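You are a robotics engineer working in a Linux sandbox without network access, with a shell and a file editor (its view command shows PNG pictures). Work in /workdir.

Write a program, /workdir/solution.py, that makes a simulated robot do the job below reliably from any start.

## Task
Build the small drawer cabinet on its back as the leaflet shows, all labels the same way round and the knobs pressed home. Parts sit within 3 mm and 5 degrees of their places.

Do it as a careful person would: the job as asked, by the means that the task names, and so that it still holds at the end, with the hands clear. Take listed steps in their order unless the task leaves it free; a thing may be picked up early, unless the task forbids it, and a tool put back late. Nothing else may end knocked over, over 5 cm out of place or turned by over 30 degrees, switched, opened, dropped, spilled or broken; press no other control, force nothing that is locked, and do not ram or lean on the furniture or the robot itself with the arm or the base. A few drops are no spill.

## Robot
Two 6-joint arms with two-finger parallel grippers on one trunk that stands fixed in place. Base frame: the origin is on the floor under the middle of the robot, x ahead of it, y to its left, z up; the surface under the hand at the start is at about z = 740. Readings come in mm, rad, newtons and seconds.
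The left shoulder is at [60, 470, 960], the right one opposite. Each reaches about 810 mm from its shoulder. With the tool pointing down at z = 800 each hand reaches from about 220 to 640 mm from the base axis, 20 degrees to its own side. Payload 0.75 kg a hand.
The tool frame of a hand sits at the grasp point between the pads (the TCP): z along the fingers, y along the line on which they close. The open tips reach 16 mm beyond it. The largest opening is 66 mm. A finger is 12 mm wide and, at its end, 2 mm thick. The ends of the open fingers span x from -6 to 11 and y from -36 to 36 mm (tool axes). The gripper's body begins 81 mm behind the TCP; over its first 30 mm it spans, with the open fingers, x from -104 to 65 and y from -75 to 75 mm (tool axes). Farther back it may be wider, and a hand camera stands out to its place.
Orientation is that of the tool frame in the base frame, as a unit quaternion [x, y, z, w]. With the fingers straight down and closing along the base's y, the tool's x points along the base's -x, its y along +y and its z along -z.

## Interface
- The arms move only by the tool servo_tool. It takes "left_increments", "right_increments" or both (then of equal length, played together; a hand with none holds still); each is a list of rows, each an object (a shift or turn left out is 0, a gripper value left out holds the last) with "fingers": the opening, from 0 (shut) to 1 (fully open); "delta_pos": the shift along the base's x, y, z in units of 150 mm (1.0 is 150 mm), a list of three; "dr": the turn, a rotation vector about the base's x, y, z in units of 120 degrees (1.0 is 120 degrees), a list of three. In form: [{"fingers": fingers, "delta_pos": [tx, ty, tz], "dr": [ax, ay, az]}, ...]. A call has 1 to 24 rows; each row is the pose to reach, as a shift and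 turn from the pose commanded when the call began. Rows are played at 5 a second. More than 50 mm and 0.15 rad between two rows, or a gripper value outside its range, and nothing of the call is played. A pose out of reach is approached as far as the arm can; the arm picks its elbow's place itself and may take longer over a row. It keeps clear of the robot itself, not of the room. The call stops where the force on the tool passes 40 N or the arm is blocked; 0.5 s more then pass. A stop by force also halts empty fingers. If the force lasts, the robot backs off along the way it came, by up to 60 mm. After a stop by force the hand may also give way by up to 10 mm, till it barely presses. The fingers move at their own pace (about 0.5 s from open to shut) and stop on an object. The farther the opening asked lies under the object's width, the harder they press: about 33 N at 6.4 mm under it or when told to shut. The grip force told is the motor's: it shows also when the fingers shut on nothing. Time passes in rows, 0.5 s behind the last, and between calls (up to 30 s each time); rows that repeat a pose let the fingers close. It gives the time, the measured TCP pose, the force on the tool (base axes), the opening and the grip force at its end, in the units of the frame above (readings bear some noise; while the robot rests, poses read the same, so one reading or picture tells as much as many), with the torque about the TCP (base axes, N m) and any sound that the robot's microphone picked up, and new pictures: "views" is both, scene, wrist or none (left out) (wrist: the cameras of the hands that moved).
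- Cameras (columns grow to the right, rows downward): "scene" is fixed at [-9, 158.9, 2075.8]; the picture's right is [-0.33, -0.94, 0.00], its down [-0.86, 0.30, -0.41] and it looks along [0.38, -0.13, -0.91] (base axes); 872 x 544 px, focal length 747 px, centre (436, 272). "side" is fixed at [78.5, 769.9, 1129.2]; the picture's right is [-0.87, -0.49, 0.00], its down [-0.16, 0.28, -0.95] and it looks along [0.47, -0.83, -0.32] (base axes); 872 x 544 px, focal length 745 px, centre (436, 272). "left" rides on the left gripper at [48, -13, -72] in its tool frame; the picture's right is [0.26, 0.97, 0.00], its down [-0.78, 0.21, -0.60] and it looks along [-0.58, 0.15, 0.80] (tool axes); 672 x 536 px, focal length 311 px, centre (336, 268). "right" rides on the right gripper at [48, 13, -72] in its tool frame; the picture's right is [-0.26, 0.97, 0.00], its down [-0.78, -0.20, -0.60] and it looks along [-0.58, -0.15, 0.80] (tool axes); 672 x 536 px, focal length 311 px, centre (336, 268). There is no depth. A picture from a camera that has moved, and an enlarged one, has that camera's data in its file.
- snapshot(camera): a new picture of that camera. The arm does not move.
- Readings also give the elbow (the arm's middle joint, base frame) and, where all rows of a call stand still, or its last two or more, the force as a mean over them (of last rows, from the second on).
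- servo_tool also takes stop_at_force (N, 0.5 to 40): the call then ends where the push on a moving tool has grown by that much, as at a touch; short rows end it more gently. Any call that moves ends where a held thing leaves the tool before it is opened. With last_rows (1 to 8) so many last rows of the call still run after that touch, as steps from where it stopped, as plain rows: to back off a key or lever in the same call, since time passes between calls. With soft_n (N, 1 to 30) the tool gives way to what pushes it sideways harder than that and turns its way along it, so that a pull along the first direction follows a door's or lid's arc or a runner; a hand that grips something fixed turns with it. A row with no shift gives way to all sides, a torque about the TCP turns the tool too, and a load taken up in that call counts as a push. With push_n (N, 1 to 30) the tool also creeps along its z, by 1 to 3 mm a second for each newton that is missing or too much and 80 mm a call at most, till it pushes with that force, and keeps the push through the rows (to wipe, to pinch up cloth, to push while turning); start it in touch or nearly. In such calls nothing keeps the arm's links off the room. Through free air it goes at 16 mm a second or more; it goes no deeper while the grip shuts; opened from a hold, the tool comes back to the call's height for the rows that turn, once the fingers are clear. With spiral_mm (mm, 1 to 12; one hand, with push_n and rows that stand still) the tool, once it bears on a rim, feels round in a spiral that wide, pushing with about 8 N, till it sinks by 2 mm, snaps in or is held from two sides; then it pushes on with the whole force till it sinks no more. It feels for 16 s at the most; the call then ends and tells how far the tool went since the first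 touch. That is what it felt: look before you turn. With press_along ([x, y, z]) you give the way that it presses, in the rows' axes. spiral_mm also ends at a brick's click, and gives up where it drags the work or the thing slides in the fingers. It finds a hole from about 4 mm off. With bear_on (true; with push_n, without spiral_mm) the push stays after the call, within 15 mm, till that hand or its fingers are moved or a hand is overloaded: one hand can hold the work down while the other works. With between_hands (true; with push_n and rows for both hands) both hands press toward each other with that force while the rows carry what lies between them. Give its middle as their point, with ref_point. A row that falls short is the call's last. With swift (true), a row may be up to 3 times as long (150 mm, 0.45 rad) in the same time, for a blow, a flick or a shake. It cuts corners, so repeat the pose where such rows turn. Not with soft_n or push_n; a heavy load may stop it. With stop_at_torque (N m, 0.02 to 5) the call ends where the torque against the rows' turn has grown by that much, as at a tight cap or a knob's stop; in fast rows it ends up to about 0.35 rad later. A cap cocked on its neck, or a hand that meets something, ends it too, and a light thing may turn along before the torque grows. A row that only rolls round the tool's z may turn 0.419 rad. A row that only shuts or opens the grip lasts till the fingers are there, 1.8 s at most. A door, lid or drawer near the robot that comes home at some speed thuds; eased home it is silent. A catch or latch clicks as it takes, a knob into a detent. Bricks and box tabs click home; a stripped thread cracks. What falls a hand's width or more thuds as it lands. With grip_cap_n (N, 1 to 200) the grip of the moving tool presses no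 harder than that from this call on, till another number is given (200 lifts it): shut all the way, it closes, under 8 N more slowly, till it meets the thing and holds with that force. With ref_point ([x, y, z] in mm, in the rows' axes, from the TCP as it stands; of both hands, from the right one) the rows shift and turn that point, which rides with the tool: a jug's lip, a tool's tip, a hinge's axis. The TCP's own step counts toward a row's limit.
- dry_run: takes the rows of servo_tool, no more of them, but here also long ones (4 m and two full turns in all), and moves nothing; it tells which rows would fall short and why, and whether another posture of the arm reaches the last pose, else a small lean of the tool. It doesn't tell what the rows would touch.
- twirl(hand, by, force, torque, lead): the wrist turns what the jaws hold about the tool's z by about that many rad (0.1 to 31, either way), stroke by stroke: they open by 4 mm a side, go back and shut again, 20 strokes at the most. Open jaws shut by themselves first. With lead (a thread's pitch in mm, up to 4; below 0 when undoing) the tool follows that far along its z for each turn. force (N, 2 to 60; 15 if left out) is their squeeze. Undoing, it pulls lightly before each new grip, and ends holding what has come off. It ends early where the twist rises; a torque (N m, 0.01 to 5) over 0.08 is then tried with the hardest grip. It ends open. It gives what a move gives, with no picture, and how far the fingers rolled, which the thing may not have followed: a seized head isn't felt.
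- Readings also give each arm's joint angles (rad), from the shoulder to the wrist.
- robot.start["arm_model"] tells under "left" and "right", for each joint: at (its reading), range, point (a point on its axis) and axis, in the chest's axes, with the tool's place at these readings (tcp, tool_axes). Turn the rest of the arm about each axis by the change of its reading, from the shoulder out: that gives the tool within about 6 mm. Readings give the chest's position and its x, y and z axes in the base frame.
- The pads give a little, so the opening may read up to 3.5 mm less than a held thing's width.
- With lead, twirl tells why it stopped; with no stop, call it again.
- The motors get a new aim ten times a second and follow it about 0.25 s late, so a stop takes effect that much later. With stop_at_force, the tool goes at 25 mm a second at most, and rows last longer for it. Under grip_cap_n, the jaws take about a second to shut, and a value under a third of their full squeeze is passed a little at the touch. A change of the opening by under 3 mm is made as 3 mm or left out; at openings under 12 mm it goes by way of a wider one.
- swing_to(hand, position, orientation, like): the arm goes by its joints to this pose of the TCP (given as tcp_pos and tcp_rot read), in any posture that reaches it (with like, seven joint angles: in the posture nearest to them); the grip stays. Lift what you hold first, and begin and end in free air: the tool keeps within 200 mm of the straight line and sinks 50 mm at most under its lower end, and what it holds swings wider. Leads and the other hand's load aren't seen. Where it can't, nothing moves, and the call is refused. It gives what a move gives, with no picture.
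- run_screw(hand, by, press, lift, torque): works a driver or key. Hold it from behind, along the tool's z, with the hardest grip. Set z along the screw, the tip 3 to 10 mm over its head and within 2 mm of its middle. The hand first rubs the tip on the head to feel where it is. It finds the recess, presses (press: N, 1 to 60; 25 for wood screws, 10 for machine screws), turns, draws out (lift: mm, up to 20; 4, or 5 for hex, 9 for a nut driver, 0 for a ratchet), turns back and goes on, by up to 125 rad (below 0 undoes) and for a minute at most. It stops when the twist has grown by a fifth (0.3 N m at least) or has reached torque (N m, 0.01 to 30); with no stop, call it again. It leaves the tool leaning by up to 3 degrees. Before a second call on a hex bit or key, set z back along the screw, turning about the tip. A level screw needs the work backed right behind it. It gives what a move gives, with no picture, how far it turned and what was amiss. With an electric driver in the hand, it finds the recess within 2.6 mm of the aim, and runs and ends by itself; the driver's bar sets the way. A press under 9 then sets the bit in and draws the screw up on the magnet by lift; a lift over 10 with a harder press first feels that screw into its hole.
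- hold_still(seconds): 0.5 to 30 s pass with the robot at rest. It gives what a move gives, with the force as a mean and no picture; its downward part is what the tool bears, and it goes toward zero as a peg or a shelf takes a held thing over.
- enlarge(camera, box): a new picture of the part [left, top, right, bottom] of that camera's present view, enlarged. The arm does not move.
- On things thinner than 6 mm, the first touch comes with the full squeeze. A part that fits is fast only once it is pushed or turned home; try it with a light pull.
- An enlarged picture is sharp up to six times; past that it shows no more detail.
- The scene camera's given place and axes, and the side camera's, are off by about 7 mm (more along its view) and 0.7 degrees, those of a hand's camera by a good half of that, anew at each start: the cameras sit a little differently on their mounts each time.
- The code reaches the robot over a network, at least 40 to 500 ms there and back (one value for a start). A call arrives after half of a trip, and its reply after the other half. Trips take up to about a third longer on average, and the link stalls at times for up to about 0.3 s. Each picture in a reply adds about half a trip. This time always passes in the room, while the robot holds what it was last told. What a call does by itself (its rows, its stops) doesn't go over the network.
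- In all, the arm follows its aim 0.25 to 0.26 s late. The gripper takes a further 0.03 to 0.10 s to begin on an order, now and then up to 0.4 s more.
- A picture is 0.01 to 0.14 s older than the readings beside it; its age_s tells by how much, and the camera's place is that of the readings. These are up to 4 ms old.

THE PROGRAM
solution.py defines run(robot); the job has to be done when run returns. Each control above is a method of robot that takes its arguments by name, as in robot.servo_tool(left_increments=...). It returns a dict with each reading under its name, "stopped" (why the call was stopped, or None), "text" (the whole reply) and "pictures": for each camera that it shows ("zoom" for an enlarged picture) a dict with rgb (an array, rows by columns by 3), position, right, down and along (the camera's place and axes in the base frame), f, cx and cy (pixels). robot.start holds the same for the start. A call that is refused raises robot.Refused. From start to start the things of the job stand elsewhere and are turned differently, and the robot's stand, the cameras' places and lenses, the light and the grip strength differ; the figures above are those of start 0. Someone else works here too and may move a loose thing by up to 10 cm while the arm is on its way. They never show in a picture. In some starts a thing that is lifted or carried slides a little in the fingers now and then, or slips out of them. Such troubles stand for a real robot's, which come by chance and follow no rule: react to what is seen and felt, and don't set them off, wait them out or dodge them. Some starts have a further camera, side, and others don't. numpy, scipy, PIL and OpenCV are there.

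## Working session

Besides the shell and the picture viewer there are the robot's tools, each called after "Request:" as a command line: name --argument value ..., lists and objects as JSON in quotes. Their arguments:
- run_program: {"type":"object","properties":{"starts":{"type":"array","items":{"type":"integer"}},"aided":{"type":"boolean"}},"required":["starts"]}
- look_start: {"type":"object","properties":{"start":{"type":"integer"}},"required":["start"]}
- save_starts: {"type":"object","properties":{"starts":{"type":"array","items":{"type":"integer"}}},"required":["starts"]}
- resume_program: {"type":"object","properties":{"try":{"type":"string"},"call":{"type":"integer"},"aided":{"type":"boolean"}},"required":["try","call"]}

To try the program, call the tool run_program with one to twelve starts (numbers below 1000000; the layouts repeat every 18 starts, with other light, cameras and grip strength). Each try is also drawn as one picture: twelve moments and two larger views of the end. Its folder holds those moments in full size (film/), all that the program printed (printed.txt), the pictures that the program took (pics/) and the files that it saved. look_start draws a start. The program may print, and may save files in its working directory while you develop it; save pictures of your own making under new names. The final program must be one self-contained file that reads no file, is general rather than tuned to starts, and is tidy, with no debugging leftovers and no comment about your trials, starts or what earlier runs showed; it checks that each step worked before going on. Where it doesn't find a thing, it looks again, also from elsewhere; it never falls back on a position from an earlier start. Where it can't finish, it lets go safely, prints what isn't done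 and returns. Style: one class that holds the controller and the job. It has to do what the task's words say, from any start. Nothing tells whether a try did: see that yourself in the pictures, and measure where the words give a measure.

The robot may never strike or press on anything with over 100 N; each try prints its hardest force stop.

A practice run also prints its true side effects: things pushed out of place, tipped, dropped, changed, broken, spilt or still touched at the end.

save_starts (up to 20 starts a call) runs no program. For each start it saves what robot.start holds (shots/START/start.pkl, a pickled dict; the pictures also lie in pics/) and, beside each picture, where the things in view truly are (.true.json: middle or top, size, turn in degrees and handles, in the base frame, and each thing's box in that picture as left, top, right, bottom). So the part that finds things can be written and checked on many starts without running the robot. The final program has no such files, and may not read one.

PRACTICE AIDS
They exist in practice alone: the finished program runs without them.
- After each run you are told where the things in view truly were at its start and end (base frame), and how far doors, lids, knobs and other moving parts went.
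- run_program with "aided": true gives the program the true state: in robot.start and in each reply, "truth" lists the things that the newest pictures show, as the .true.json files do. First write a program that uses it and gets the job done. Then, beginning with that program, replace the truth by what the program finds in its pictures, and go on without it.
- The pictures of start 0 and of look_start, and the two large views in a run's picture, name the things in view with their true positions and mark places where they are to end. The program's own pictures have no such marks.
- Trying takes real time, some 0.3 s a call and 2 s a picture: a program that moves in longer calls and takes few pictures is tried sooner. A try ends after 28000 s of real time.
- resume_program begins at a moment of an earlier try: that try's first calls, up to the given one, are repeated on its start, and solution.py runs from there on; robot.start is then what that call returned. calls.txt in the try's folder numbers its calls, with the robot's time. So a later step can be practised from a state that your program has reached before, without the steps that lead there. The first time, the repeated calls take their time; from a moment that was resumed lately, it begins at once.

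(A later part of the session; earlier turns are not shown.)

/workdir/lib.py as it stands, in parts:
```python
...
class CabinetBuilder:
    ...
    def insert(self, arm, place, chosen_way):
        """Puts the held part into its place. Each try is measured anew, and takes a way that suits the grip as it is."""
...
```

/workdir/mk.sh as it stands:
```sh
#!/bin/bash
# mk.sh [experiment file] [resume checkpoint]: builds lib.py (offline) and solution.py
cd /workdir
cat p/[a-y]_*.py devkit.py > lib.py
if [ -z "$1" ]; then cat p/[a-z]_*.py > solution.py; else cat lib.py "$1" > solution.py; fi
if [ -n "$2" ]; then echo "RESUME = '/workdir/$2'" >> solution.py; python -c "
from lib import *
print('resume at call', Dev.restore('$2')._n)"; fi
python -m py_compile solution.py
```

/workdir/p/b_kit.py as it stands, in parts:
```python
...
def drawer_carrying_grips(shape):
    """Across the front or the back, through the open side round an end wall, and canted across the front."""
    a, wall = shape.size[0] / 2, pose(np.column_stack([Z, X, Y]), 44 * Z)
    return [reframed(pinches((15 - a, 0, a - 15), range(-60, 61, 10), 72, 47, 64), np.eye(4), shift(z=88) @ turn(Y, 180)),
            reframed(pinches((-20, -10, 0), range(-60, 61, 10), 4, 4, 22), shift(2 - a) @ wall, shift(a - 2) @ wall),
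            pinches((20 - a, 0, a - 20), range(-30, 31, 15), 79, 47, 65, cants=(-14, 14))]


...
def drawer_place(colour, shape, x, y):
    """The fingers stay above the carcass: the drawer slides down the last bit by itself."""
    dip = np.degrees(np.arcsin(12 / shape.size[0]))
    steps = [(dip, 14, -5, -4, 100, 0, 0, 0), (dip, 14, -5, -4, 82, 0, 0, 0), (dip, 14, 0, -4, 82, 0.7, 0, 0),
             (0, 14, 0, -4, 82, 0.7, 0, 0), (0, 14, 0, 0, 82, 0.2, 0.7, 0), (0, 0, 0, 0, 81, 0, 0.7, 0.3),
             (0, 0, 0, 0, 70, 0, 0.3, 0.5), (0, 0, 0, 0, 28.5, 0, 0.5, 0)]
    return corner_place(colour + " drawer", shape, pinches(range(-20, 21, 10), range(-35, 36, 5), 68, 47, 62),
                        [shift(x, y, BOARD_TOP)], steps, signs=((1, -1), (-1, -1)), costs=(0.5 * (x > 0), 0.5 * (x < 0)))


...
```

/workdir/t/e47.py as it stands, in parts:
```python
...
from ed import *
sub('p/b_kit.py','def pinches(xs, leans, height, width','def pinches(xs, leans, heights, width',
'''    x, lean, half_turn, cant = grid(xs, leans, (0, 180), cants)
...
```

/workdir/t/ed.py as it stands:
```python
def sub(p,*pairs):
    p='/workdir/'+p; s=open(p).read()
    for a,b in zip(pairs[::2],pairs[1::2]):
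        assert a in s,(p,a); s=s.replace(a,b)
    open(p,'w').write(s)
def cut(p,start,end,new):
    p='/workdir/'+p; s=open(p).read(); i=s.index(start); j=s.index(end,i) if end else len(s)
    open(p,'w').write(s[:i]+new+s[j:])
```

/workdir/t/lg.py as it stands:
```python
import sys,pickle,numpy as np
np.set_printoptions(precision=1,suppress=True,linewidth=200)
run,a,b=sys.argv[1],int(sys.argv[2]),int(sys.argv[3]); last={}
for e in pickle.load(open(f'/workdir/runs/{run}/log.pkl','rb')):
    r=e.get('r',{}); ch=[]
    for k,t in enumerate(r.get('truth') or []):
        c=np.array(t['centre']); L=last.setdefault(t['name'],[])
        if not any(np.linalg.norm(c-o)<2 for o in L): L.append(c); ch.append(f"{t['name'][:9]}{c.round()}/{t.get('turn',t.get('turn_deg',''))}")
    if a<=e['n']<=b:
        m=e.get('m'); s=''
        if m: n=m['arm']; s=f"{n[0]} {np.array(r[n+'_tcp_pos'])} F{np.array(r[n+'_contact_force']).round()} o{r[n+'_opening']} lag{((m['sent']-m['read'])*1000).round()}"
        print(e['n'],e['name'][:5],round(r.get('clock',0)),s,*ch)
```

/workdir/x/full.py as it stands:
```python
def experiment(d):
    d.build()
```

```bash
cd /workdir && ./mk.sh x/full.py runs/046_start32/ck_0384.pkl && cat runs/046_start32/log.txt | cut -c1-200 | head -150
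```

```text
resume at call 384
[52 t=164] calibrated 16 [True, True] [515. -62. 740.] 84.0
[52 t=164] CK cal
[80 t=227] loose: blu(555,-271,1.0) red(654,-361,-0.0) gre(426,-349,1.0) yel(422,-264,1.0) wid(470,-436,1.0) kno(338,-453,1.0) kno(335,-403,1.0) kno(333,-353,1.0) kno(331,-303,1.0) kno(329,-254,1.0)
[80 t=227] CK board
[80 t=227] take board right merit 1.4 lean 0 [515. -62. 740.] for -
[83 t=267]   refit board True 1.0 [-0.3 -0.4 -0.2 -0.   0.  -0. ]
[88 t=275]   taken: open 10.5 moved [-1.3  0.2 -0.2  0.1  0.2  0. ]
[98 t=301] board False [335. -10. 740.] -112.0 site [334. -10. 740.] -110.0
[98 t=301] CK board
[98 t=301] board True [335. -10. 740.] -112.0 site [334. -10. 740.] -110.0
[98 t=301] CK 0 done
[98 t=301] take side left merit 1.8 lean 10 [490. 156. 747.] for [96.  0.  4.]
[101 t=310]   refit side True 0.85 [0.2 0.  0.4 0.  0.1 0. ]
[104 t=316]   taken: open 8.4 moved [ 0.  -0.6  0.1 -0.   0.2  0.1]
[115 t=338]   watch: board [-0.1 -0.  -0.  -0.   0.   0. ] held [-4.   0.4 -1.8  0.1  2.9 -0.1] 0.81 1239
[123 t=360]   lead_in True [-1.9 -2.5  0.7 -0.1 -0.1 -0.2]
[127 t=367]   misplaced 1.3 0.92 305 [ 0.8 -0.2  0.9  0.1 -0.1  0. ]
[127 t=367] CK 1 done
[127 t=367] take side left merit 2.3 lean 0 [491. 300. 747.] for [-96.   0.   4.]
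[130 t=377]   refit side True 0.98 [ 0.1  0.2  0.2  0.   0.  -0. ]
[133 t=384]   taken: open 8.1 moved [-0.2 -0.5 -0.  -0.1  0.1 -0.4]
[145 t=414]   watch: board [ 2.2 -0.  -0.2 -0.   0.  -0. ] held [-4.  -0.7 -0.  -0.2 -0.   0.2] 0.91 1742
[153 t=440]   lead_in False [ 0.6  7.1  6.7  0.6  0.6 -0.1]
[164 t=460]   watch: board [ 1.4  0.   0.2  0.  -0.   0.9] held [-2.5 -0.5  0.5 -0.4 -0.3 -0.5] 0.9 1671
[172 t=487]   lead_in True [-0.1  1.2 -0.9 -0.2  0.3 -0.2]
[176 t=493]   misplaced 0.8 0.99 152 [ 0.1  0.1 -0.4  0.   0.1 -0.1]
[176 t=493] CK 2 done
[176 t=493] take plain panel left merit 1.8 lean 30 [490. 120. 747.] for [ 0. 81. 12.]
[178 t=497]   refit plain panel True 1.0 [-0.   0.2 -0.   0.  -0.  -0. ]
[181 t=503]   taken: open 5.1 moved [ 0.2 -0.4  0.4 -0.2  0.1  0.1]
[193 t=532]   watch: board [ 2.1 -5.  -0.5 -0.1  0.   0.5] held [-0.5  0.9  0.6  0.2  0.2  0. ] 0.81 828
[202 t=571]   latch_in False [-0.4  2.2  8.  -0.1 -0.9  0.9]
[214 t=594]   watch: board [-2.4 -0.2  0.2  0.  -0.  -0.5] held [ 0.7 -0.2  0.3 -0.2 -0.6  0. ] 0.9 754
[224 t=634]   latch_in False [ 0.7  4.3  9.7  0.5 -0.9  0.9]
[237 t=662]   watch: board [-0.9 -0.3  0.1  0.   0.   0.2] held [ 0.1 -0.3 -0.1  0.2 -0.1  0.2] 0.76 725
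[246 t=701]   latch_in True [ 1.1  0.4  0.4  0.  -0.4  0.1]
[250 t=708]   misplaced 1.5 0.97 144 [-0.3 -0.  -1.1  0.2  0.2  0. ]
[250 t=708] CK 3 done
[250 t=708] take plain panel left merit 2.3 lean 0 [492. 336. 747.] for [  0. -81.  12.]
[252 t=712]   refit plain panel True 0.98 [ 0.2  0.2  0.1 -0.1 -0.  -0. ]
[255 t=718]   taken: open 5.1 moved [ 0.8 -0.6 -0.9 -0.1 -0.2 -0.1]
[267 t=741]   watch: board [-0.8  0.1  0.7 -0.  -0.  -0.1] held [-2.8  1.3  0.4 -0.5 -0.7  0.2] 0.74 821
[277 t=781]   latch_in True [-0.6  0.9  0.3  0.5 -0.2 -0.1]
[281 t=787]   misplaced 0.4 0.98 130 [-0.  -0.  -0.3 -0.1 -0.  -0.1]
[281 t=787] CK 4 done
[281 t=787] take plain panel left merit 2.1 lean 5 [492. 225. 747.] for [  0. -27.  12.]
[284 t=795]   refit plain panel True 0.85 [-11.2   0.2  -0.6   0.1   0.   -0. ]
[288 t=802]   taken: open 5.1 moved [-11.4   2.   -1.3   0.4   0.    0.3]
[300 t=828]   watch: board [ 1.   0.1 -0.3  0.  -0.   0. ] held [ 9.4 -0.6  1.9 -0.2 -0.1  0. ] 0.9 801
[311 t=868]   latch_in True [-0.9  0.3  1.1 -0.1 -0.1 -0.4]
[315 t=874]   misplaced 1.6 0.95 139 [ 0.1  0.  -1.4 -0.1 -0.1 -0.2]
[315 t=874] CK 5 done
[315 t=874] take slotted panel left merit 2.2 lean 10 [491. 192. 747.] for [ 0. 27. 12.]
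[318 t=884]   refit slotted panel True 0.95 [ 0.3  0.2  0.6 -0.   0.1 -0. ]
[321 t=891]   taken: open 5.1 moved [ 0.   0.6  0.1 -0.1  0.2 -0.2]
[333 t=914]   watch: board [ 0.1  0.4 -0.2 -0.  -0.  -0.1] held [-0.2  0.8  0.4 -0.1 -0.2  0. ] 0.93 956
[343 t=955]   latch_in True [ 0.6  0.   0.2  0.1 -0.2 -0.1]
[347 t=961]   misplaced 1.5 0.92 184 [ 0.8  0.3  0.2  0.  -0.7 -0.1]
[347 t=961] CK 6 done
[347 t=961] take upright left merit 2.2 lean 5 [491. 264. 748.] for [ 0. 27. 12.]
[350 t=971]   refit upright True 0.9 [-0.2  0.3 -0.3  0.2  0.  -0. ]
[354 t=979]   taken: open 4.8 moved [-0.4  0.  -0.9  0.4 -0.1  0.1]
[364 t=997]   watch: board [-0.6  0.3 -0.3 -0.   0.  -0.1] held [ 0.8  0.2  0.7  0.3  0.1 -0.3] 0.9 678
[380 t=1036]   lead_in True [-0.2 -0.7 -0.  -0.1 -0.  -0.2]
[384 t=1042]   misplaced 0.6 0.96 114 [-0.3 -0.1 -0.1  0.   0.4 -0.1]
[384 t=1042] CK 7 done
[384 t=1042] take blue drawer right merit 1.9 lean 1 [ 555. -271.  752.] for [47.  0. 12.]
[386 t=1046]   refit drawer True 1.0 [ 0.4 -0.6 -0.4  0.  -0.   0.2]
[389 t=1052]   taken: open 46.5 moved [ 0.3  0.7 -2.1  0.4 -0.   0.2]
[396 t=1072]   watch: board [ 0.3 -0.2  0.7  0.  -0.1  0.3] held [-0.5  0.4 -4.   0.2 -0.  -0.2] 0.91 205
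[405 t=1099]   lead_in True [-1.6 -1.7 12.7 -0.2  0.1 -0.2]
[409 t=1105]   misplaced 4.4 0.95 162 [ 1.2 -0.3  3.9  0.  -0.5 -0.1]
[415 t=1112]   misplaced 1.6 0.89 594 [-0.9 -0.5 -0.  -0.  -0.4 -0.1]
[415 t=1112] CK 8 done
[415 t=1112] take yellow drawer right merit 1.9 lean 0 [ 422. -264.  752.] for [47. 54. 12.]
[417 t=1116]   refit drawer True 1.0 [ 0.5 -0.  -0.6 -0.  -0.2  0. ]
[420 t=1123]   taken: open 46.5 moved [ 0.1  0.4 -0.9  0.  -0.1 -0.1]
[424 t=1132]   watch: board [-0.4 -0.4 -0.6  0.1  0.1 -0.2] held [-0.1 -0.1 -0.2 -0.2  0.1  0.1] 0.98 202
[434 t=1160]   lead_in True [-1.1 -1.7 13.8 -0.3 -0.1 -0.1]
[438 t=1166]   misplaced 1.8 0.97 155 [-0.5  0.3  1.5  0.  -0.1  0.1]
[438 t=1166] CK 9 done
[438 t=1166] take green drawer right merit 1.1 lean 5 [ 426. -349.  752.] for [-47.   0.  12.]
[440 t=1171]   refit drawer True 1.0 [-0.4  0.3 -1.2  0.3  0.  -0.1]
[443 t=1178]   taken: open 46.5 moved [-0.6  1.8 -1.3  0.4  0.1 -0.1]
[448 t=1190]   watch: board [ 0.1 -0.3 -0.5  0.1 -0.   0.1] held [-0.2 -0.8  0.8 -0.6  0.1  0.1] 0.99 202
[458 t=1219]   lead_in True [-1.  -1.1 14.5 -0.3  0.2 -0.2]
[462 t=1226]   misplaced 1.3 0.91 153 [-0.4  0.7 -0.3 -0.1 -0.2 -0.1]
[462 t=1226] CK 10 done
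[462 t=1226] take wide drawer right merit 4.8 lean 1 [ 470. -436.  751.] for -
[464 t=1235]   refit drawer True 0.99 [-0.4  0.  -0.4  0.   0.   0. ]
[468 t=1242]   taken: open 46.5 moved [ 0.3  0.3 -0.7  0.1 -0.2  0. ]
[470 t=1245] set down [ 409. -300.  752.] [0. 0. 1.]
[475 t=1260] CK 10 done
[475 t=1260] take wide drawer right merit 1.9 lean 0 [ 409. -300.  752.] for [  0. -54.  12.]
[478 t=1268]   refit drawer True 1.0 [-1.2  0.9 -0.5 -0.1  0.1 -0.1]
[481 t=1274]   taken: open 46.8 moved [-1.   1.5 -0.9  0.1  0.1 -0.3]
[485 t=1284]   watch: board [ 0.  -0.2  0.3  0.1  0.1 -0.3] held [-0.2 -0.3 -4.4 -0.2  0.1  0. ] 0.97 144
[495 t=1313]   lead_in True [-2.  -1.4 12.4 -0.4  0.5 -0.1]
[499 t=1320]   misplaced 3.0 0.97 159 [ 0.9  0.2  2.5  0.  -0.3  0. ]
[505 t=1328]   misplaced 1.1 0.95 875 [-0.   0.2  0.8  0.1  0.1 -0. ]
[505 t=1328] CK 11 done
[505 t=1328] take red drawer right merit 4.1 lean 20 [ 654. -361.  763.] for -
[508 t=1343]   refit drawer True 0.94 [-0.6 -0.8  0.9 -0.   0.1 -0.1]
[511 t=1349]   taken: open 3.0 moved [ 0.2 -0.7  1.3 -0.1  0.  -0.1]
[513 t=1352] set down [ 427. -292.  776.] [ 0.5  -0.87  0.  ]
[519 t=1372] CK 11 done
[519 t=1372] take red drawer right merit 4.7 lean 20 [ 427. -292.  776.] for -
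[522 t=1385]   refit drawer True 0.95 [-0.6 -1.3  0.1 -0.   0.3 -0.3]
[525 t=1391]   taken: open 3.0 moved [-0.4 -1.6 -0.2  0.1  0.1 -0.5]
[527 t=1393] set down [ 429. -300.  752.] [0. 0. 1.]
[533 t=1412] CK 11 done
[533 t=1412] take red drawer right merit 1.7 lean 15 [ 429. -300.  752.] for [-47.  54.  12.]
[536 t=1419]   refit drawer True 1.0 [-0.2  1.6 -0.8 -0.1  0.  -0. ]
[539 t=1425]   taken: open 46.2 moved [-1.6  2.9 -0.7  0.1  0.2 -0.4]
[543 t=1434]   watch: board [ 1.  -0.4  0.5 -0.1  0.  -0.1] held [-0.1 -0.2 -0.  -0.2 -0.1  0.3] 0.95 197
[552 t=1464]   lead_in True [-0.6 -0.7 13.1 -0.2  0.2 -0. ]
[556 t=1470]   misplaced 1.5 0.99 123 [-1.6  0.5 -0.2 -0.1  1.3 -0. ]
[556 t=1470] CK 12 done
[556 t=1470] take knob right merit 2.1 lean 0 [ 329. -254.  746.] for [  0. -54.  94.]
[558 t=1476]   refit knob True 0.84 [-0.5  0.8  0.   0.   0.   0. ]
[563 t=1485]   taken: open 16.5 moved [-0.7  0.5 -0.2 -0.3 -0.1  0.1]
[575 t=1509]   watch: board [-0.3 -0.1  0.3 -0.1 -0.1  0.1] held [-0.2 -0.3  1.1 -0.8  0.9 -0. ] 0.87 242
[584 t=1531]   lead_in True [ 1.   0.8  1.1  0.2 -0.5  0.1]
[595 t=1558]   press True
[595 t=1558] CK 13 done
[595 t=1558] take knob right merit 2.0 lean 15 [ 331. -303.  746.] for [-47.   0.  94.]
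[597 t=1562]   refit knob True 0.88 [-1.  -0.9  0.   0.   0.   0. ]
[602 t=1571]   taken: open 16.5 moved [-1.4 -0.9 -0.3  0.   0.  -0. ]
[614 t=1594]   watch: board [-0.4 -0.2 -0.5 -0.1  0.1  0.2] held [ 0.2  0.   2.2 -0.4 -1.2 -0. ] 0.74 226
[626 t=1628]   lead_in True [-1.1 -2.1  1.1 -0.2 -0.  -0.1]
[636 t=1650]   press True
[636 t=1650] CK 14 done
[636 t=1650] take knob right merit 2.1 lean 0 [ 333. -353.  746.] for [47.  0. 94.]
[638 t=1655]   refit knob True 0.82 [-1.3 -0.6  0.   0.   0.   0. ]
[642 t=1663]   taken: open 16.5 moved [-1.5 -0.8 -0.1 -0.1 -0.1  0.1]
[654 t=1686]   watch: board [-0.1 -0.9  0.3 -0.1  0.2  0. ] held [-0.4 -0.6  1.4 -0.7  0.3  0. ] 0.86 182
[663 t=1709]   lead_in True [-0.5  1.3  1.8  0.   0.4 -0. ]
[673 t=1730]   press True
[673 t=1730] CK 15 done
[673 t=1730] take knob right merit 1.9 lean 15 [ 335. -403.  746.] for [-47.  54.  94.]
[675 t=1734]   refit knob True 0.75 [-2.1 -0.7  0.   0.   0.   0. ]
[680 t=1743]   taken: open 16.5 moved [-2.  -1.  -0.2  0.   0.1  0.3]
[694 t=1776]   watch: board [-0.1  1.  -1.3 -0.   0.  -0.1] held [ 0.8  0.9 -0.4  0.1  0.4 -0. ] 0.56 229
[702 t=1798]   lead_in True [-0.3  0.6  1.4  0.2  0.3 -0.4]
[714 t=1822]   press True
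[714 t=1822] CK 16 done
[714 t=1822] take knob right merit 1.8 lean 15 [ 338. -453.  746.] for [47. 54. 94.]
[716 t=1827]   refit knob True 0.87 [-2.6 -1.2  0.   0.   0.   0. ]
[721 t=1836]   taken: open 16.2 moved [-3.1 -1.2 -0.1 -0.1  0.1 -0.1]
[733 t=1860]   watch: board [ 0.1  0.1  1.1 -0.1  0.1  0. ] held [-0.   0.1 -0.1  0.3  0.8  0. ] 0.84 194
```

Request:
resume_program --try "046_start32" --call 384 --aided true

```text
start 32: the program ran to its end; ended at 1945 s after 274 calls; force stops 0; side effects: chest drawer blue on the floor; picture: runs/047_start32/film.png
truly, at the start (base frame, mm): grooved back board middle [521.0, -64.0, 746.0], turned 84.0 degrees; housed side panel middle [499.0, 298.0, 796.0], turned -1.0 degrees; housed side panel middle [497.0, 154.0, 796.0], turned -1.0 degrees; slotted panel middle [498.0, 190.0, 792.0], turned -1.0 degrees; short upright middle [499.0, 262.0, 792.0], turned -1.0 degrees; plain panel middle [500.0, 334.0, 792.0], turned -1.0 degrees; plain panel middle [498.0, 226.0, 792.0], turned -1.0 degrees; plain panel middle [497.0, 118.0, 792.0], turned -1.0 degrees; red drawer box middle [691.0, -333.0, 763.0], turned 134.0 degrees; yellow drawer box middle [427.0, -266.0, 796.0], turned -178.0 degrees; green drawer box middle [430.0, -351.0, 796.0], turned 2.0 degrees; blue drawer box middle [560.0, -273.0, 796.0], turned 108.0 degrees; wide drawer box middle [473.0, -437.0, 796.0], turned 15.0 degrees; wooden knob middle [334.0, -254.0, 758.0], turned 92.0 degrees; wooden knob middle [336.0, -304.0, 758.0], turned 92.0 degrees; wooden knob middle [338.0, -354.0, 758.0], turned 92.0 degrees
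truly, at the end (base frame, mm): grooved back board middle [341.0, -12.0, 746.0], turned 69.0 degrees; housed side panel middle [375.0, 80.0, 792.0], turned 159.0 degrees; housed side panel middle [307.0, -101.0, 792.0], turned -20.0 degrees; slotted panel middle [366.0, -21.0, 796.0], turned -111.0 degrees; short upright middle [366.0, -21.0, 796.0], turned -16.0 degrees; plain panel middle [265.0, 16.0, 796.0], turned -111.0 degrees; plain panel middle [316.0, -2.0, 796.0], turned 69.0 degrees; plain panel middle [417.0, -40.0, 796.0], turned -111.0 degrees; red drawer box middle [691.0, -333.0, 763.0], turned 134.0 degrees; yellow drawer box middle [362.0, -68.0, 861.0], turned -110.0 degrees; green drawer box middle [322.0, 39.0, 863.0], turned -89.0 degrees; blue drawer box middle [225.0, 133.0, 59.0], turned 155.0 degrees; wide drawer box middle [375.0, -247.0, 775.0], turned -89.0 degrees; wooden knob middle [191.0, -71.0, 54.0], turned -162.0 degrees; wooden knob middle [-87.0, -155.0, 54.0], turned 68.0 degrees; wooden knob middle [338.0, -354.0, 758.0], turned 92.0 degrees
Setback: the cabinet is not where it was.
The yellow drawer is not to be found.
Setback: the fingers missed the blue drawer.
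The yellow drawer is not to be found.
Setback: the cabinet is not where it was.
The blue drawer is not to be found.
The yellow drawer is not to be found.
Setback: the cabinet is not where it was.
Setback: the cabinet is not where it was.
The blue drawer is not to be found.
The green drawer is not to be found.
The yellow drawer is not to be found.
Setback: the right arm was stopped: stopped in row 9 (right hand): the held thing left the tool; the commanded pose is now the measured one.
Stopped: the right arm was stopped: stopped in row 9 (right hand): the held thing left the tool; the commanded pose is now the measured one.
done 7 of 17; calls 658 cpu 391
```

```bash
cd /workdir && cat runs/047_start32/log.txt | cut -c1-220
```

```text
[384 t=1042] CK 7 done
[384 t=1042] take yellow drawer right merit 1.9 lean 0 [ 422. -264.  752.] for [47. 54. 12.]
[386 t=1046]   refit drawer True 0.92 [ 0.8 -0.1 -0.9 -0.  -0.2 -0. ]
[389 t=1053]   taken: open 44.4 moved [ 1.2 -1.  -2.1 -0.1 -0.3 -0.1]
[395 t=1070]   watch: board [ 0.4 -0.6  0.3 -0.  -0.   0.4] held [-2.6  0.1  1.5  0.2  1.4  0.2] 0.77 193
[404 t=1097]   lead_in False [-4.4 -6.3 38.1 -0.6  0.7  0.2]
[409 t=1108] CK RECOVER
[439 t=1190] loose: blu(555,-271,1.0) red(655,-360,0.0) gre(426,-350,1.0) wid(470,-435,1.0) kno(336,-452,1.0) kno(334,-401,1.0) kno(333,-353,1.0) kno(331,-303,1.0) kno(329,-252,1.0)
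[439 t=1190] CK 7 done
[439 t=1190] take blue drawer right merit 1.9 lean 0 [ 555. -271.  751.] for [47.  0. 12.]
[441 t=1212]   refit drawer True 0.99 [-0.1  0.   0.2  0.1  0.1  0.1]
[445 t=1221]   taken: open 41.7 moved [-0.1  0.   0.2  0.1  0.1  0.1]
[445 t=1221] CK RECOVER
[479 t=1318] loose: blu(532,-278,1.0) red(655,-361,-0.0) gre(426,-349,1.0) wid(470,-435,1.0) kno(337,-452,1.0) kno(334,-401,1.0) kno(333,-353,1.0) kno(331,-302,1.0) kno(328,-252,1.0)
[479 t=1318] CK 7 done
[479 t=1318] take blue drawer right merit 1.9 lean 0 [ 532. -278.  752.] for [47.  0. 12.]
[481 t=1339]   refit drawer True 1.0 [ 0.   0.2 -0.2 -0.   0.1 -0. ]
[484 t=1346]   taken: open 44.4 moved [-0.  -0.8 -0.5 -0.2  0.1  0.1]
[489 t=1359] CK RECOVER
[548 t=1528] loose: red(655,-361,0.0) gre(426,-349,1.0) wid(470,-435,1.0) kno(337,-452,1.0) kno(335,-402,1.0) kno(333,-353,1.0) kno(331,-303,1.0) kno(329,-253,1.0)
[548 t=1528] CK 7 done
[548 t=1528] take green drawer right merit 1.3 lean 1 [ 426. -349.  751.] for [-47.   0.  12.]
[550 t=1563]   refit drawer True 1.0 [-0.4  0.8 -1.   0.5 -0.2  0.1]
[554 t=1570]   taken: open 44.1 moved [-0.7 -0.  -1.3  0.4 -0.2  0.3]
[559 t=1582] CK RECOVER
[564 t=1595] CK RECOVER
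[634 t=1858] loose: red(655,-361,0.0) wid(470,-435,1.0) kno(337,-452,1.0) kno(335,-402,1.0) kno(333,-353,1.0) kno(331,-303,1.0) kno(329,-253,1.0)
[634 t=1858] CK 7 done
[634 t=1858] take wide drawer right merit 4.9 lean 0 [ 470. -435.  751.] for -
[637 t=1896]   refit drawer True 0.97 [-0.6 -0.1 -0.1 -0.   0.   0.1]
[641 t=1904]   taken: open 45.3 moved [-0.  -1.6 -0.5 -0.1 -0.2  0.1]
[643 t=1906] set down [ 429. -315.  752.] [0. 0. 1.]
[648 t=1921] CK 7 done
[648 t=1921] take wide drawer right merit 1.9 lean 0 [ 429. -315.  752.] for [  0. -54.  12.]
[651 t=1928]   refit drawer True 1.0 [ 0.1  0.8 -0.8 -0.1  0.1  0. ]
[654 t=1935]   taken: open 44.7 moved [ 0.2  1.4 -1.6 -0.1 -0.  -0. ]
[656] STOPPED stopped in row 9 (right hand): the held thing left the tool; the commanded pose is now the measured one
```

View /workdir/runs/047_start32/film.png

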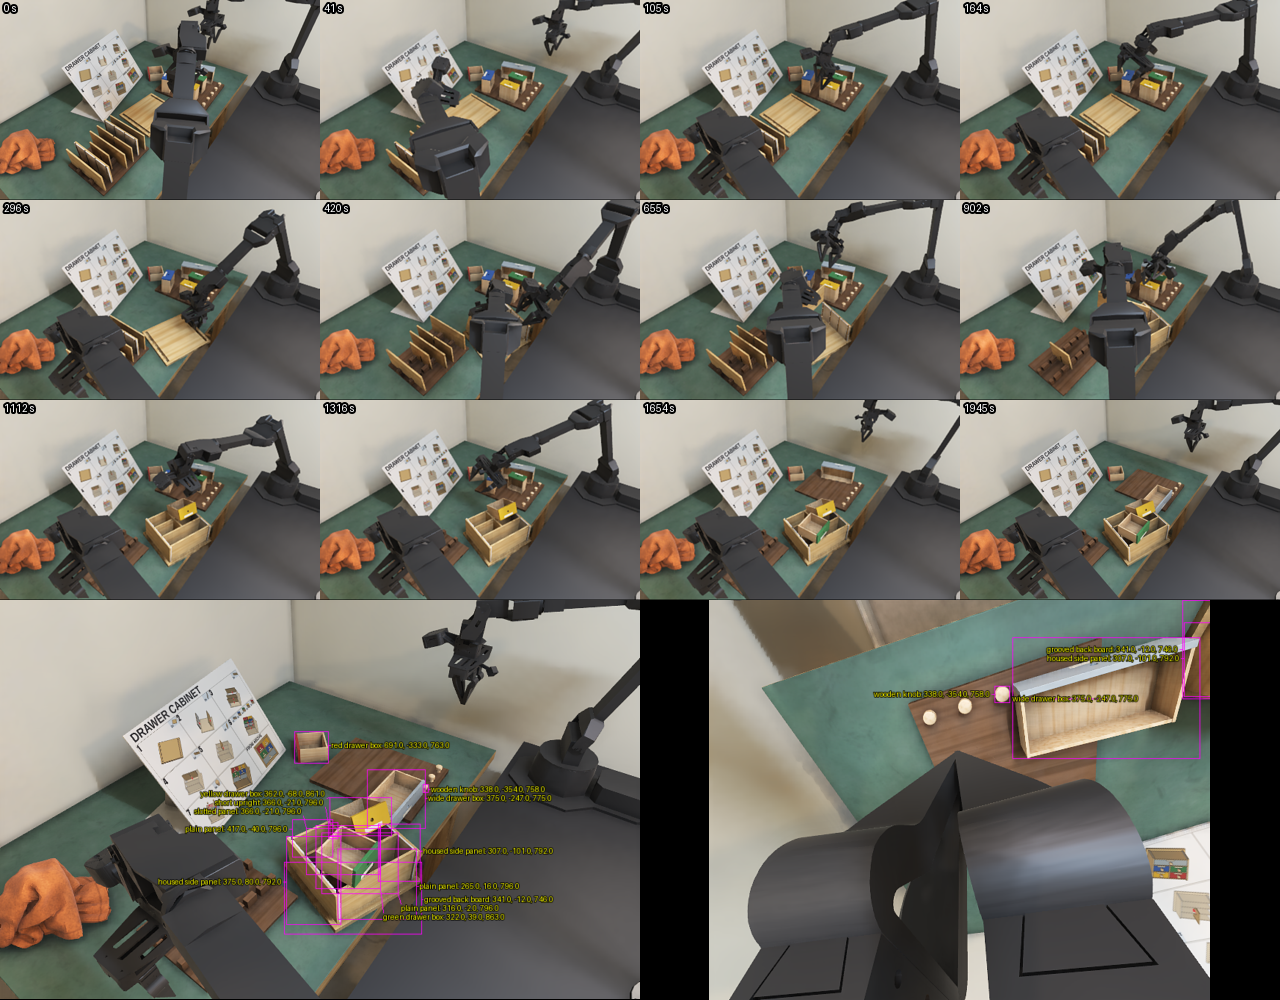

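```bash
cd /workdir && python t/lg.py 047_start32 386 412 | cut -c1-230; python t/lg.py 047_start32 441 447 | cut -c1-200; python t/lg.py 047_start32 482 492 | cut -c1-200; python t/lg.py 047_start32 552 561 | cut -c1-200; python t/lg.py 047_start32 652 658 | cut -c1-200; ls runs/047_start32/pics | head -12
```

```text
386 snaps 0 
387 servo 1048 r [ 429.9 -263.7  866.9] F[1. 0. 3.] o61.5 lag[ 5. -4. -1. -2. -2.  5.]
388 servo 1051 r [ 429.  -263.4  832. ] F[1. 0. 4.] o61.5 lag[ 3. -1. -3. -3. -1.  2.]
389 servo 1053 r [ 428.7 -263.4  830.8] F[ 0. -0.  7.] o44.4 lag[ 2. -4. -3. -2. -1.  3.]
390 servo 1056 r [ 425.9 -263.6  888.3] F[-0. -0. -6.] o42.6 lag[  2. -25. -28.   1.  14.   1.] yellow dr[ 424. -271.  856.]/
391 servo 1060 
392 servo 1064 l [ 309.5  397.1 1013.2] F[ 5. -2.  2.] o65.7 lag[ -5. -12.   4.   5.  -6.   2.] yellow dr[ 425. -269.  858.]/
393 servo 1068 r [352.  -55.6 953.6] F[-1. -1.  0.] o42.6 lag[ -4.  -4. -14.  -2.   4.  -3.] yellow dr[363. -70. 925.]/
394 servo 1070 r [354.2 -55.1 940.3] F[0. 0. 2.] o42.6 lag[-5. -8. -3. -3. -2. -3.] yellow dr[365. -70. 911.]/
395 snaps 0 
396 servo 1073 r [354.8 -56.5 948. ] F[ 1.  1. -4.] o42.6 lag[ -1. -39. -15.   0.  -1.   0.] yellow dr[366. -71. 919.]/
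397 servo 1076 r [354.5 -56.6 934.3] F[0. 1. 2.] o42.6 lag[ -0.   0. -10.  -6.   6.   2.] yellow dr[365. -72. 905.]/
398 servo 1079 r [355.3 -57.9 919.1] F[-0.  0.  1.] o42.6 lag[  2.  -4. -11.  -2.   5.   4.] yellow dr[366. -73. 890.]/
399 servo 1081 r [356.  -51.1 918.5] F[ -6. -10.  -1.] o42.6 lag[  3. -14.  -8.   2.  -5.   1.] yellow dr[367. -67. 890.]/
400 servo 1084 r [351.4 -60.6 915.1] F[ 5. 10. -1.] o42.6 lag[ -5. -36.  -3.   0.  -3.  -6.] yellow dr[364. -72. 885.]/
401 servo 1087 r [343.8 -58.  914.2] F[ 5. 10. -2.] o42.6 lag[  5. -36.  -3.  -2.   3.   2.] yellow dr[356. -69. 884.]/
402 servo 1091 r [361.9 -66.9 909.4] F[-7. -7. -2.] o42.6 lag[ -2.  -3. -22.   1.   6.   2.] yellow dr[366. -74. 878.]/
403 servo 1094 r [362.7 -66.4 899.6] F[-1.  1.  3.] o42.6 lag[-9. -5. -2. -7. -6. -5.] yellow dr[367. -74. 868.]/
404 servo 1097 r [364.5 -65.1 868.1] F[ 0. -2. 14.] o41.1 lag[  1.  10.   4.  -3. -12.   0.] yellow dr[368. -73. 845.]/
405 servo 1101 
406 servo 1104 r [363.8 -65.1 939.7] F[ 1.  0. -4.] o40.8 lag[  2. -35. -20.  -1.   4.   4.] yellow dr[368. -74. 916.]/
407 servo 1106 r [354.  -57.8 952.6] F[ -5. -10.  -3.] o40.8 lag[  4.  -1. -24.  -8.   8.   8.] yellow dr[362. -72. 932.]/
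408 servo 1108 r [355.1 -56.2 938.7] F[1. 2. 3.] o40.8 lag[ 4. -6. -2. -8. -0. 10.] yellow dr[364. -71. 918.]/
409 snaps 0 
410 servo 1110 r [355.1 -57.  937. ] F[-4. -6. -1.] o60.9 lag[  4.  -5. -10.  -7.   3.   0.] yellow dr[355. -71. 861.]/
411 servo 1112 r [348.3 -48.8 974.6] F[ -5. -12.  -3.] o60.9 lag[  3.  -2. -24.  -4.   6.   3.]
412 servo 1116 r [ 329.1  -60.9 1071.2] F[ 8. 10.  5.] o66.0 lag[ -3. -29.  -6.   7.  -3.   3.]
441 snaps 0 
442 servo 1215 r [ 562.4 -273.4  866.7] F[2. 0. 2.] o61.8 lag[-3. -5. -5.  3.  4. -6.]
443 servo 1216 r [ 560.3 -274.7  866.6] F[ 7.  3. -2.] o61.8 lag[ -4. -33.  -3.   2.  -1.   1.]
444 servo 1219 r [ 560.4 -276.   828.5] F[4. 2. 2.] o61.8 lag[-0. -7. -8. -4.  0. 12.]
445 servo 1221 r [ 560.1 -277.4  827.7] F[-6. -2.  2.] o41.7 lag[  1.  -8. -10.  -1.  -1.   2.] blue draw[ 553. -276.  799.]/
446 servo 1223 r [ 560.1 -277.8  827.6] F[-4. -2. -0.] o61.8 lag[  0.  -7. -11.   4.   0.  -1.] blue draw[ 549. -278.  797.]/
447 servo 1225 r [ 560.3 -278.1  867.3] F[ 1.  0. -5.] o61.8 lag[ -3. -34. -20.  -1.   6.  -3.] blue draw[ 536. -282.  796.]/
482 servo 1341 r [ 537.7 -283.2  867.4] F[ 2. -0.  3.] o61.8 lag[ 5. -1. -9.  2.  4.  7.]
483 servo 1344 r [ 538.1 -282.5  831.8] F[2. 1. 2.] o61.8 lag[ 3. -2. -6.  3.  4.  7.]
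484 servo 1346 r [ 538.  -282.6  831.5] F[-1. -2.  6.] o44.4 lag[ 3. -2. -7.  3.  5.  7.]
485 servo 1349 r [ 537.8 -282.1  888. ] F[ 1.  0. -6.] o44.4 lag[  6. -40. -18.  -3.   8.   3.] blue draw[ 536. -281.  852.]/
486 servo 1352  blue draw[ 421. -141.  949.]/
487 servo 1356 r [291.8 -32.8 959.3] F[-6. -2.  8.] o41.4 lag[-22.   5. -12.  -8.  -3.  -2.] housed si[ 302. -102.  794.]/ short upr[362. -21. 796.]/ yellow dr[356. -68. 862.]/ blue draw[306. -46. 937
488 servo 1359 r [299.9 -33.5 944.8] F[-3.  2.  8.] o29.7 lag[-23.  -1.   9. -10. -18.   1.] grooved b[341. -12. 746.]/ housed si[376.  77. 795.]/ housed si[ 309. -103.  795.]/ slotted p[368. -22. 796
489 snaps 0 
490 servo 1361 r [306.7 -37.5 940.6] F[-2. -0.  2.] o60.6 lag[ -4.  -2. -10.  -8.   2.   0.] housed si[375.  78. 792.]/ housed si[ 308. -102.  792.]/ plain pan[265.  16. 796.]/ plain pan[417. -41. 796
491 servo 1363 r [308.6 -33.3 975. ] F[ -4. -11.  -3.] o60.6 lag[  3.  -4. -18.  -3.   3.   0.] blue draw[321. -47. 942.]/
492 servo 1367 r [ 309.6  -44.2 1073.2] F[ 7. 10.  4.] o65.7 lag[ -2. -29.  -4.   7.  -6.   3.] slotted p[366. -21. 796.]/ blue draw[224. 131.  60.]/
552 servo 1566 r [ 446.1 -350.   864.9] F[4. 1. 1.] o61.5 lag[  6. -12.  -4.   1.  -1.   1.]
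553 servo 1569 r [ 446.4 -349.6  830.1] F[-2. -1.  1.] o61.5 lag[ 5. -1. -6.  1.  2.  3.]
554 servo 1570 r [ 446.1 -349.6  829.8] F[ 1. -1.  3.] o44.1 lag[ 5. -1. -7.  1.  3.  2.]
555 servo 1573 r [ 444.8 -348.6  887.6] F[-0. -0. -6.] o44.1 lag[  0. -26. -23.   1.  12.  -4.] green dra[ 429. -349.  854.]/
556 servo 1577  green dra[ 420. -127.  953.]/
557 servo 1580 r [330.2  18.4 953.3] F[0. 0. 2.] o44.1 lag[ -2.  -9.   2.  -4. -11.   6.] green dra[347.  31. 923.]/
558 servo 1582 r [329.9  19.  935.7] F[0. 3. 2.] o44.1 lag[ -1. -12.   0. -11. -10.   7.] green dra[347.  32. 906.]/
559 snaps 0 
560 servo 1586  green dra[349.  30. 948.]/
561 servo 1590 r [ 329.8   17.6 1036.1] F[ -6. -13.  -7.] o44.1 lag[  3.  -0. -28.  -5.   4.  -5.] green dra[ 347.   30. 1006.]/
652 servo 1930 r [ 434.1 -312.4  865.8] F[2. 0. 3.] o62.1 lag[ 0. -1. -5.  0. -0.  0.]
653 servo 1933 r [ 435.6 -313.2  831.2] F[2. 1. 3.] o62.1 lag[ 3. -1. -3.  2.  1. -0.]
654 servo 1935 r [ 434.9 -313.2  830.4] F[ 1. -0.  6.] o44.7 lag[ 3. -4. -3.  2. -2.  1.] wide draw[ 436. -317.  796.]/
655 servo 1938 r [ 433.7 -313.8  887. ] F[ 1. -0. -7.] o44.7 lag[  3. -31. -19.  -4.   4.   6.] wide draw[ 434. -317.  852.]/
656 servo 1940  short upr[366. -21. 796.]/ wide draw[ 375. -247.  775.]/ wooden kn[188. -93.  59.]/ wooden kn[ -40. -185.   55.]/
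657 swing 1941  wooden kn[191. -71.  54.]/ wooden kn[ -87. -155.   54.]/
658 servo 1945 r [ 304.7 -399.8 1012.1] F[6. 2. 2.] o0.0 lag[ -0. -16.   1.   1.  -1.   9.]
435_left.json
435_left.png
437_right.json
437_right.png
447_right.json
447_right.png
461_right.json
461_right.png
466_right.json
466_right.png
468_right.json
468_right.png
```

```bash
cd /workdir && cat t/st.py | head -50; python t/st.py '04[0-6]*' | tail -40
```

```text
import re,glob,sys,numpy as np
for f in sorted(glob.glob('/workdir/runs/'+(sys.argv[1] if len(sys.argv)>1 else '0[34]*')+'/log.txt')):
    out=[]; name=None; n=0; first=False
    for l in open(f):
        m=re.search(r'\] take (.*?) (left|right)',l)
        if m: name=m.group(1); n+=1; first=True
        m=re.search(r'held \[(.*?)\] ([\d.]+)',l)
        if m and first:
            v=np.array(m.group(1).split(),float); first=False
            if np.linalg.norm(v[:3])>4 or abs(v[3:]).max()>4: out.append(f'{name}{v} {m.group(2)}')
        if 'left the tool' in l: out.append(f'DROP {name} {l.split()[0]}')
        if 'refit' in l and 'False' in l and first: out.append(f'moved? {name}')
    if n>2: print(f.split('/')[-2],n,*out,sep=' | ')
040_start10 | 11 | moved? blue drawer
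040_start12 | 14 | DROP wide drawer [447]
040_start14 | 17
041_start14 | 5
042_start14 | 5
044_start14 | 3
045_start14 | 3 | DROP knob [822]
046_start11 | 10 | side[-3.3 -0.6 -2.6  1.1  2.4 -0.9] 0.75 | plain panel[  0.3   0.8 -17.4   0.5  -0.2   0.1] 0.91 | DROP plain panel [230] | moved? plain panel | moved? plain panel | moved? plain panel | moved? plain panel
046_start32 | 21 | side[-4.   0.4 -1.8  0.1  2.9 -0.1] 0.81 | side[-4.  -0.7 -0.  -0.2 -0.   0.2] 0.91 | plain panel[ 9.4 -0.6  1.9 -0.2 -0.1  0. ] 0.9 | blue drawer[-0.5  0.4 -4.   0.2 -0.  -0.2] 0.91 | wide drawer[-0.2 -0.3 -4.4 -0.2  0.1  0. ] 0.97
046_start7 | 35 | side[ -8.3   0.1 -18.3   0.3   4.1   1. ] 0.76 | moved? green drawer | moved? green drawer | DROP green drawer [637] | moved? green drawer | moved? green drawer
```

```bash
cd /workdir && python - <<'E'
import sys; sys.path.insert(0,'t')
from ed import *
sub('p/b_kit.py','range(-60, 61, 10), 72, 47, 64)','range(-60, 61, 10), 82, 47, 64)','range(-30, 31, 15), 79, 47, 65','range(-30, 31, 15), 81, 47, 65',
 '(0, 0, 0, 0, 28.5, 0, 0.5, 0)]','(0, 0, 0, 0, 14.5, 0, 0.5, 0)]','range(-35, 36, 5), 68, 47, 62)','range(-35, 36, 5), 82, 47, 62)')
E
./mk.sh x/full.py; python t/g8.py; cat tr.py | head -40
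```

```text
[[   0.17    0.81    0.56  600.75]
 [  -0.24    0.58   -0.78 -119.63]
 [  -0.96    0.      0.29  744.19]
 [   0.      0.      0.      1.  ]] [[  0.86   0.14   0.49 685.35]
 [ -0.12   0.99  -0.06  33.46]
 [ -0.5   -0.01   0.87 740.16]
 [  0.     0.     0.     1.  ]]
left reach 0 of 96 -0.74 access 0
right reach 0 of 96 -0.3 access 0
left reach 0 of 14 -0.75 access 0
right reach 4 of 14 0.63 access 0
      tray 1 5.8
[[  1.     0.01   0.01 526.34]
 [ -0.01   1.    -0.   143.76]
 [ -0.01   0.     1.   747.85]
 [  0.     0.     0.     1.  ]] [('board', array([406., -34., 740.])), ('rack', array([527., 216., 741.])), ('plain panel', array([526., 108., 748.])), ('side', array([526., 144., 748.])), ('slotted panel', array([526., 180., 749.])), ('plain panel', array([527., 216., 749.])), ('upright', array([527., 252., 749.])), ('side', array([-96.,   0.,   4.])), ('plain panel', array([528., 325., 749.])), ('leaflet', array([ 745., -145.,  742.])), ('tray', array([ 508., -364.,  740.]))] 304.0
left reach 365 of 684 1.0 access 218
      plain panel 144 9.1
      slotted panel 147 9.1
[ 406. -129.  743.] [0 0 0 0] [-0.58 -0.58 -0.58 -0.58]
right reach 0 of 684 -0.64 access 0
[ 406. -129.  743.] [484 604 560 636] [-1. -1. -1. -1.]
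from lib import *
import json
def truth(n):
    T={}
    for f in glob.glob(f'/workdir/shots/{n%18}/pics/*.true.json'):
        for t in json.load(open(f))['things']: T[(t['name'],tuple(t['centre']))]=t
    return list(T.values())
def load(n):
    d=Dev.restore(glob.glob(f'/workdir/runs/01[56]_start{n}/ck_survey.pkl')[0]); d.V={k:[unstrip(v) for v in vs] for k,vs in d._x.items()}; d._x=None
    for k,vs in d.V.items():
        for i,v in enumerate(vs): v.arm=d.left if k=='left' or k=='cal' and abs(at(d.tool_at(d.left,v.told+d.left.offsets)@d.left.mount)-at(v.local)).max()<1 else d.right; v.hands={a.name:a.tool.local for a in d.arms}
    for a in d.arms: d.learn_table_colour(a,[v for v in d.V['cal'] if v.arm is a])
    d.off=at(d.board.local)-[t for t in truth(n) if 'board' in t['name']][0]['centre']; d.off[2]=0
    return d
STARTS=[0,1,2,4,6,8,10,12,13,14,15,17]
def load2(n):
    d=load(n); d.things=d.things[:1]
    K={'rack':RACK,'side':SIDE,'plain panel':PLAIN,'slotted panel':SLOTTED,'upright':UPRIGHT,'leaflet':LEAFLET,'tray':TRAY,'drawer':DRAWER}
    for name,kind,T in pickle.load(open(f'/workdir/t/things{n}.pkl','rb'))[1:]: d.add_thing(name,WIDE_DRAWER if name=='wide' else K[kind],T)
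    return d
```

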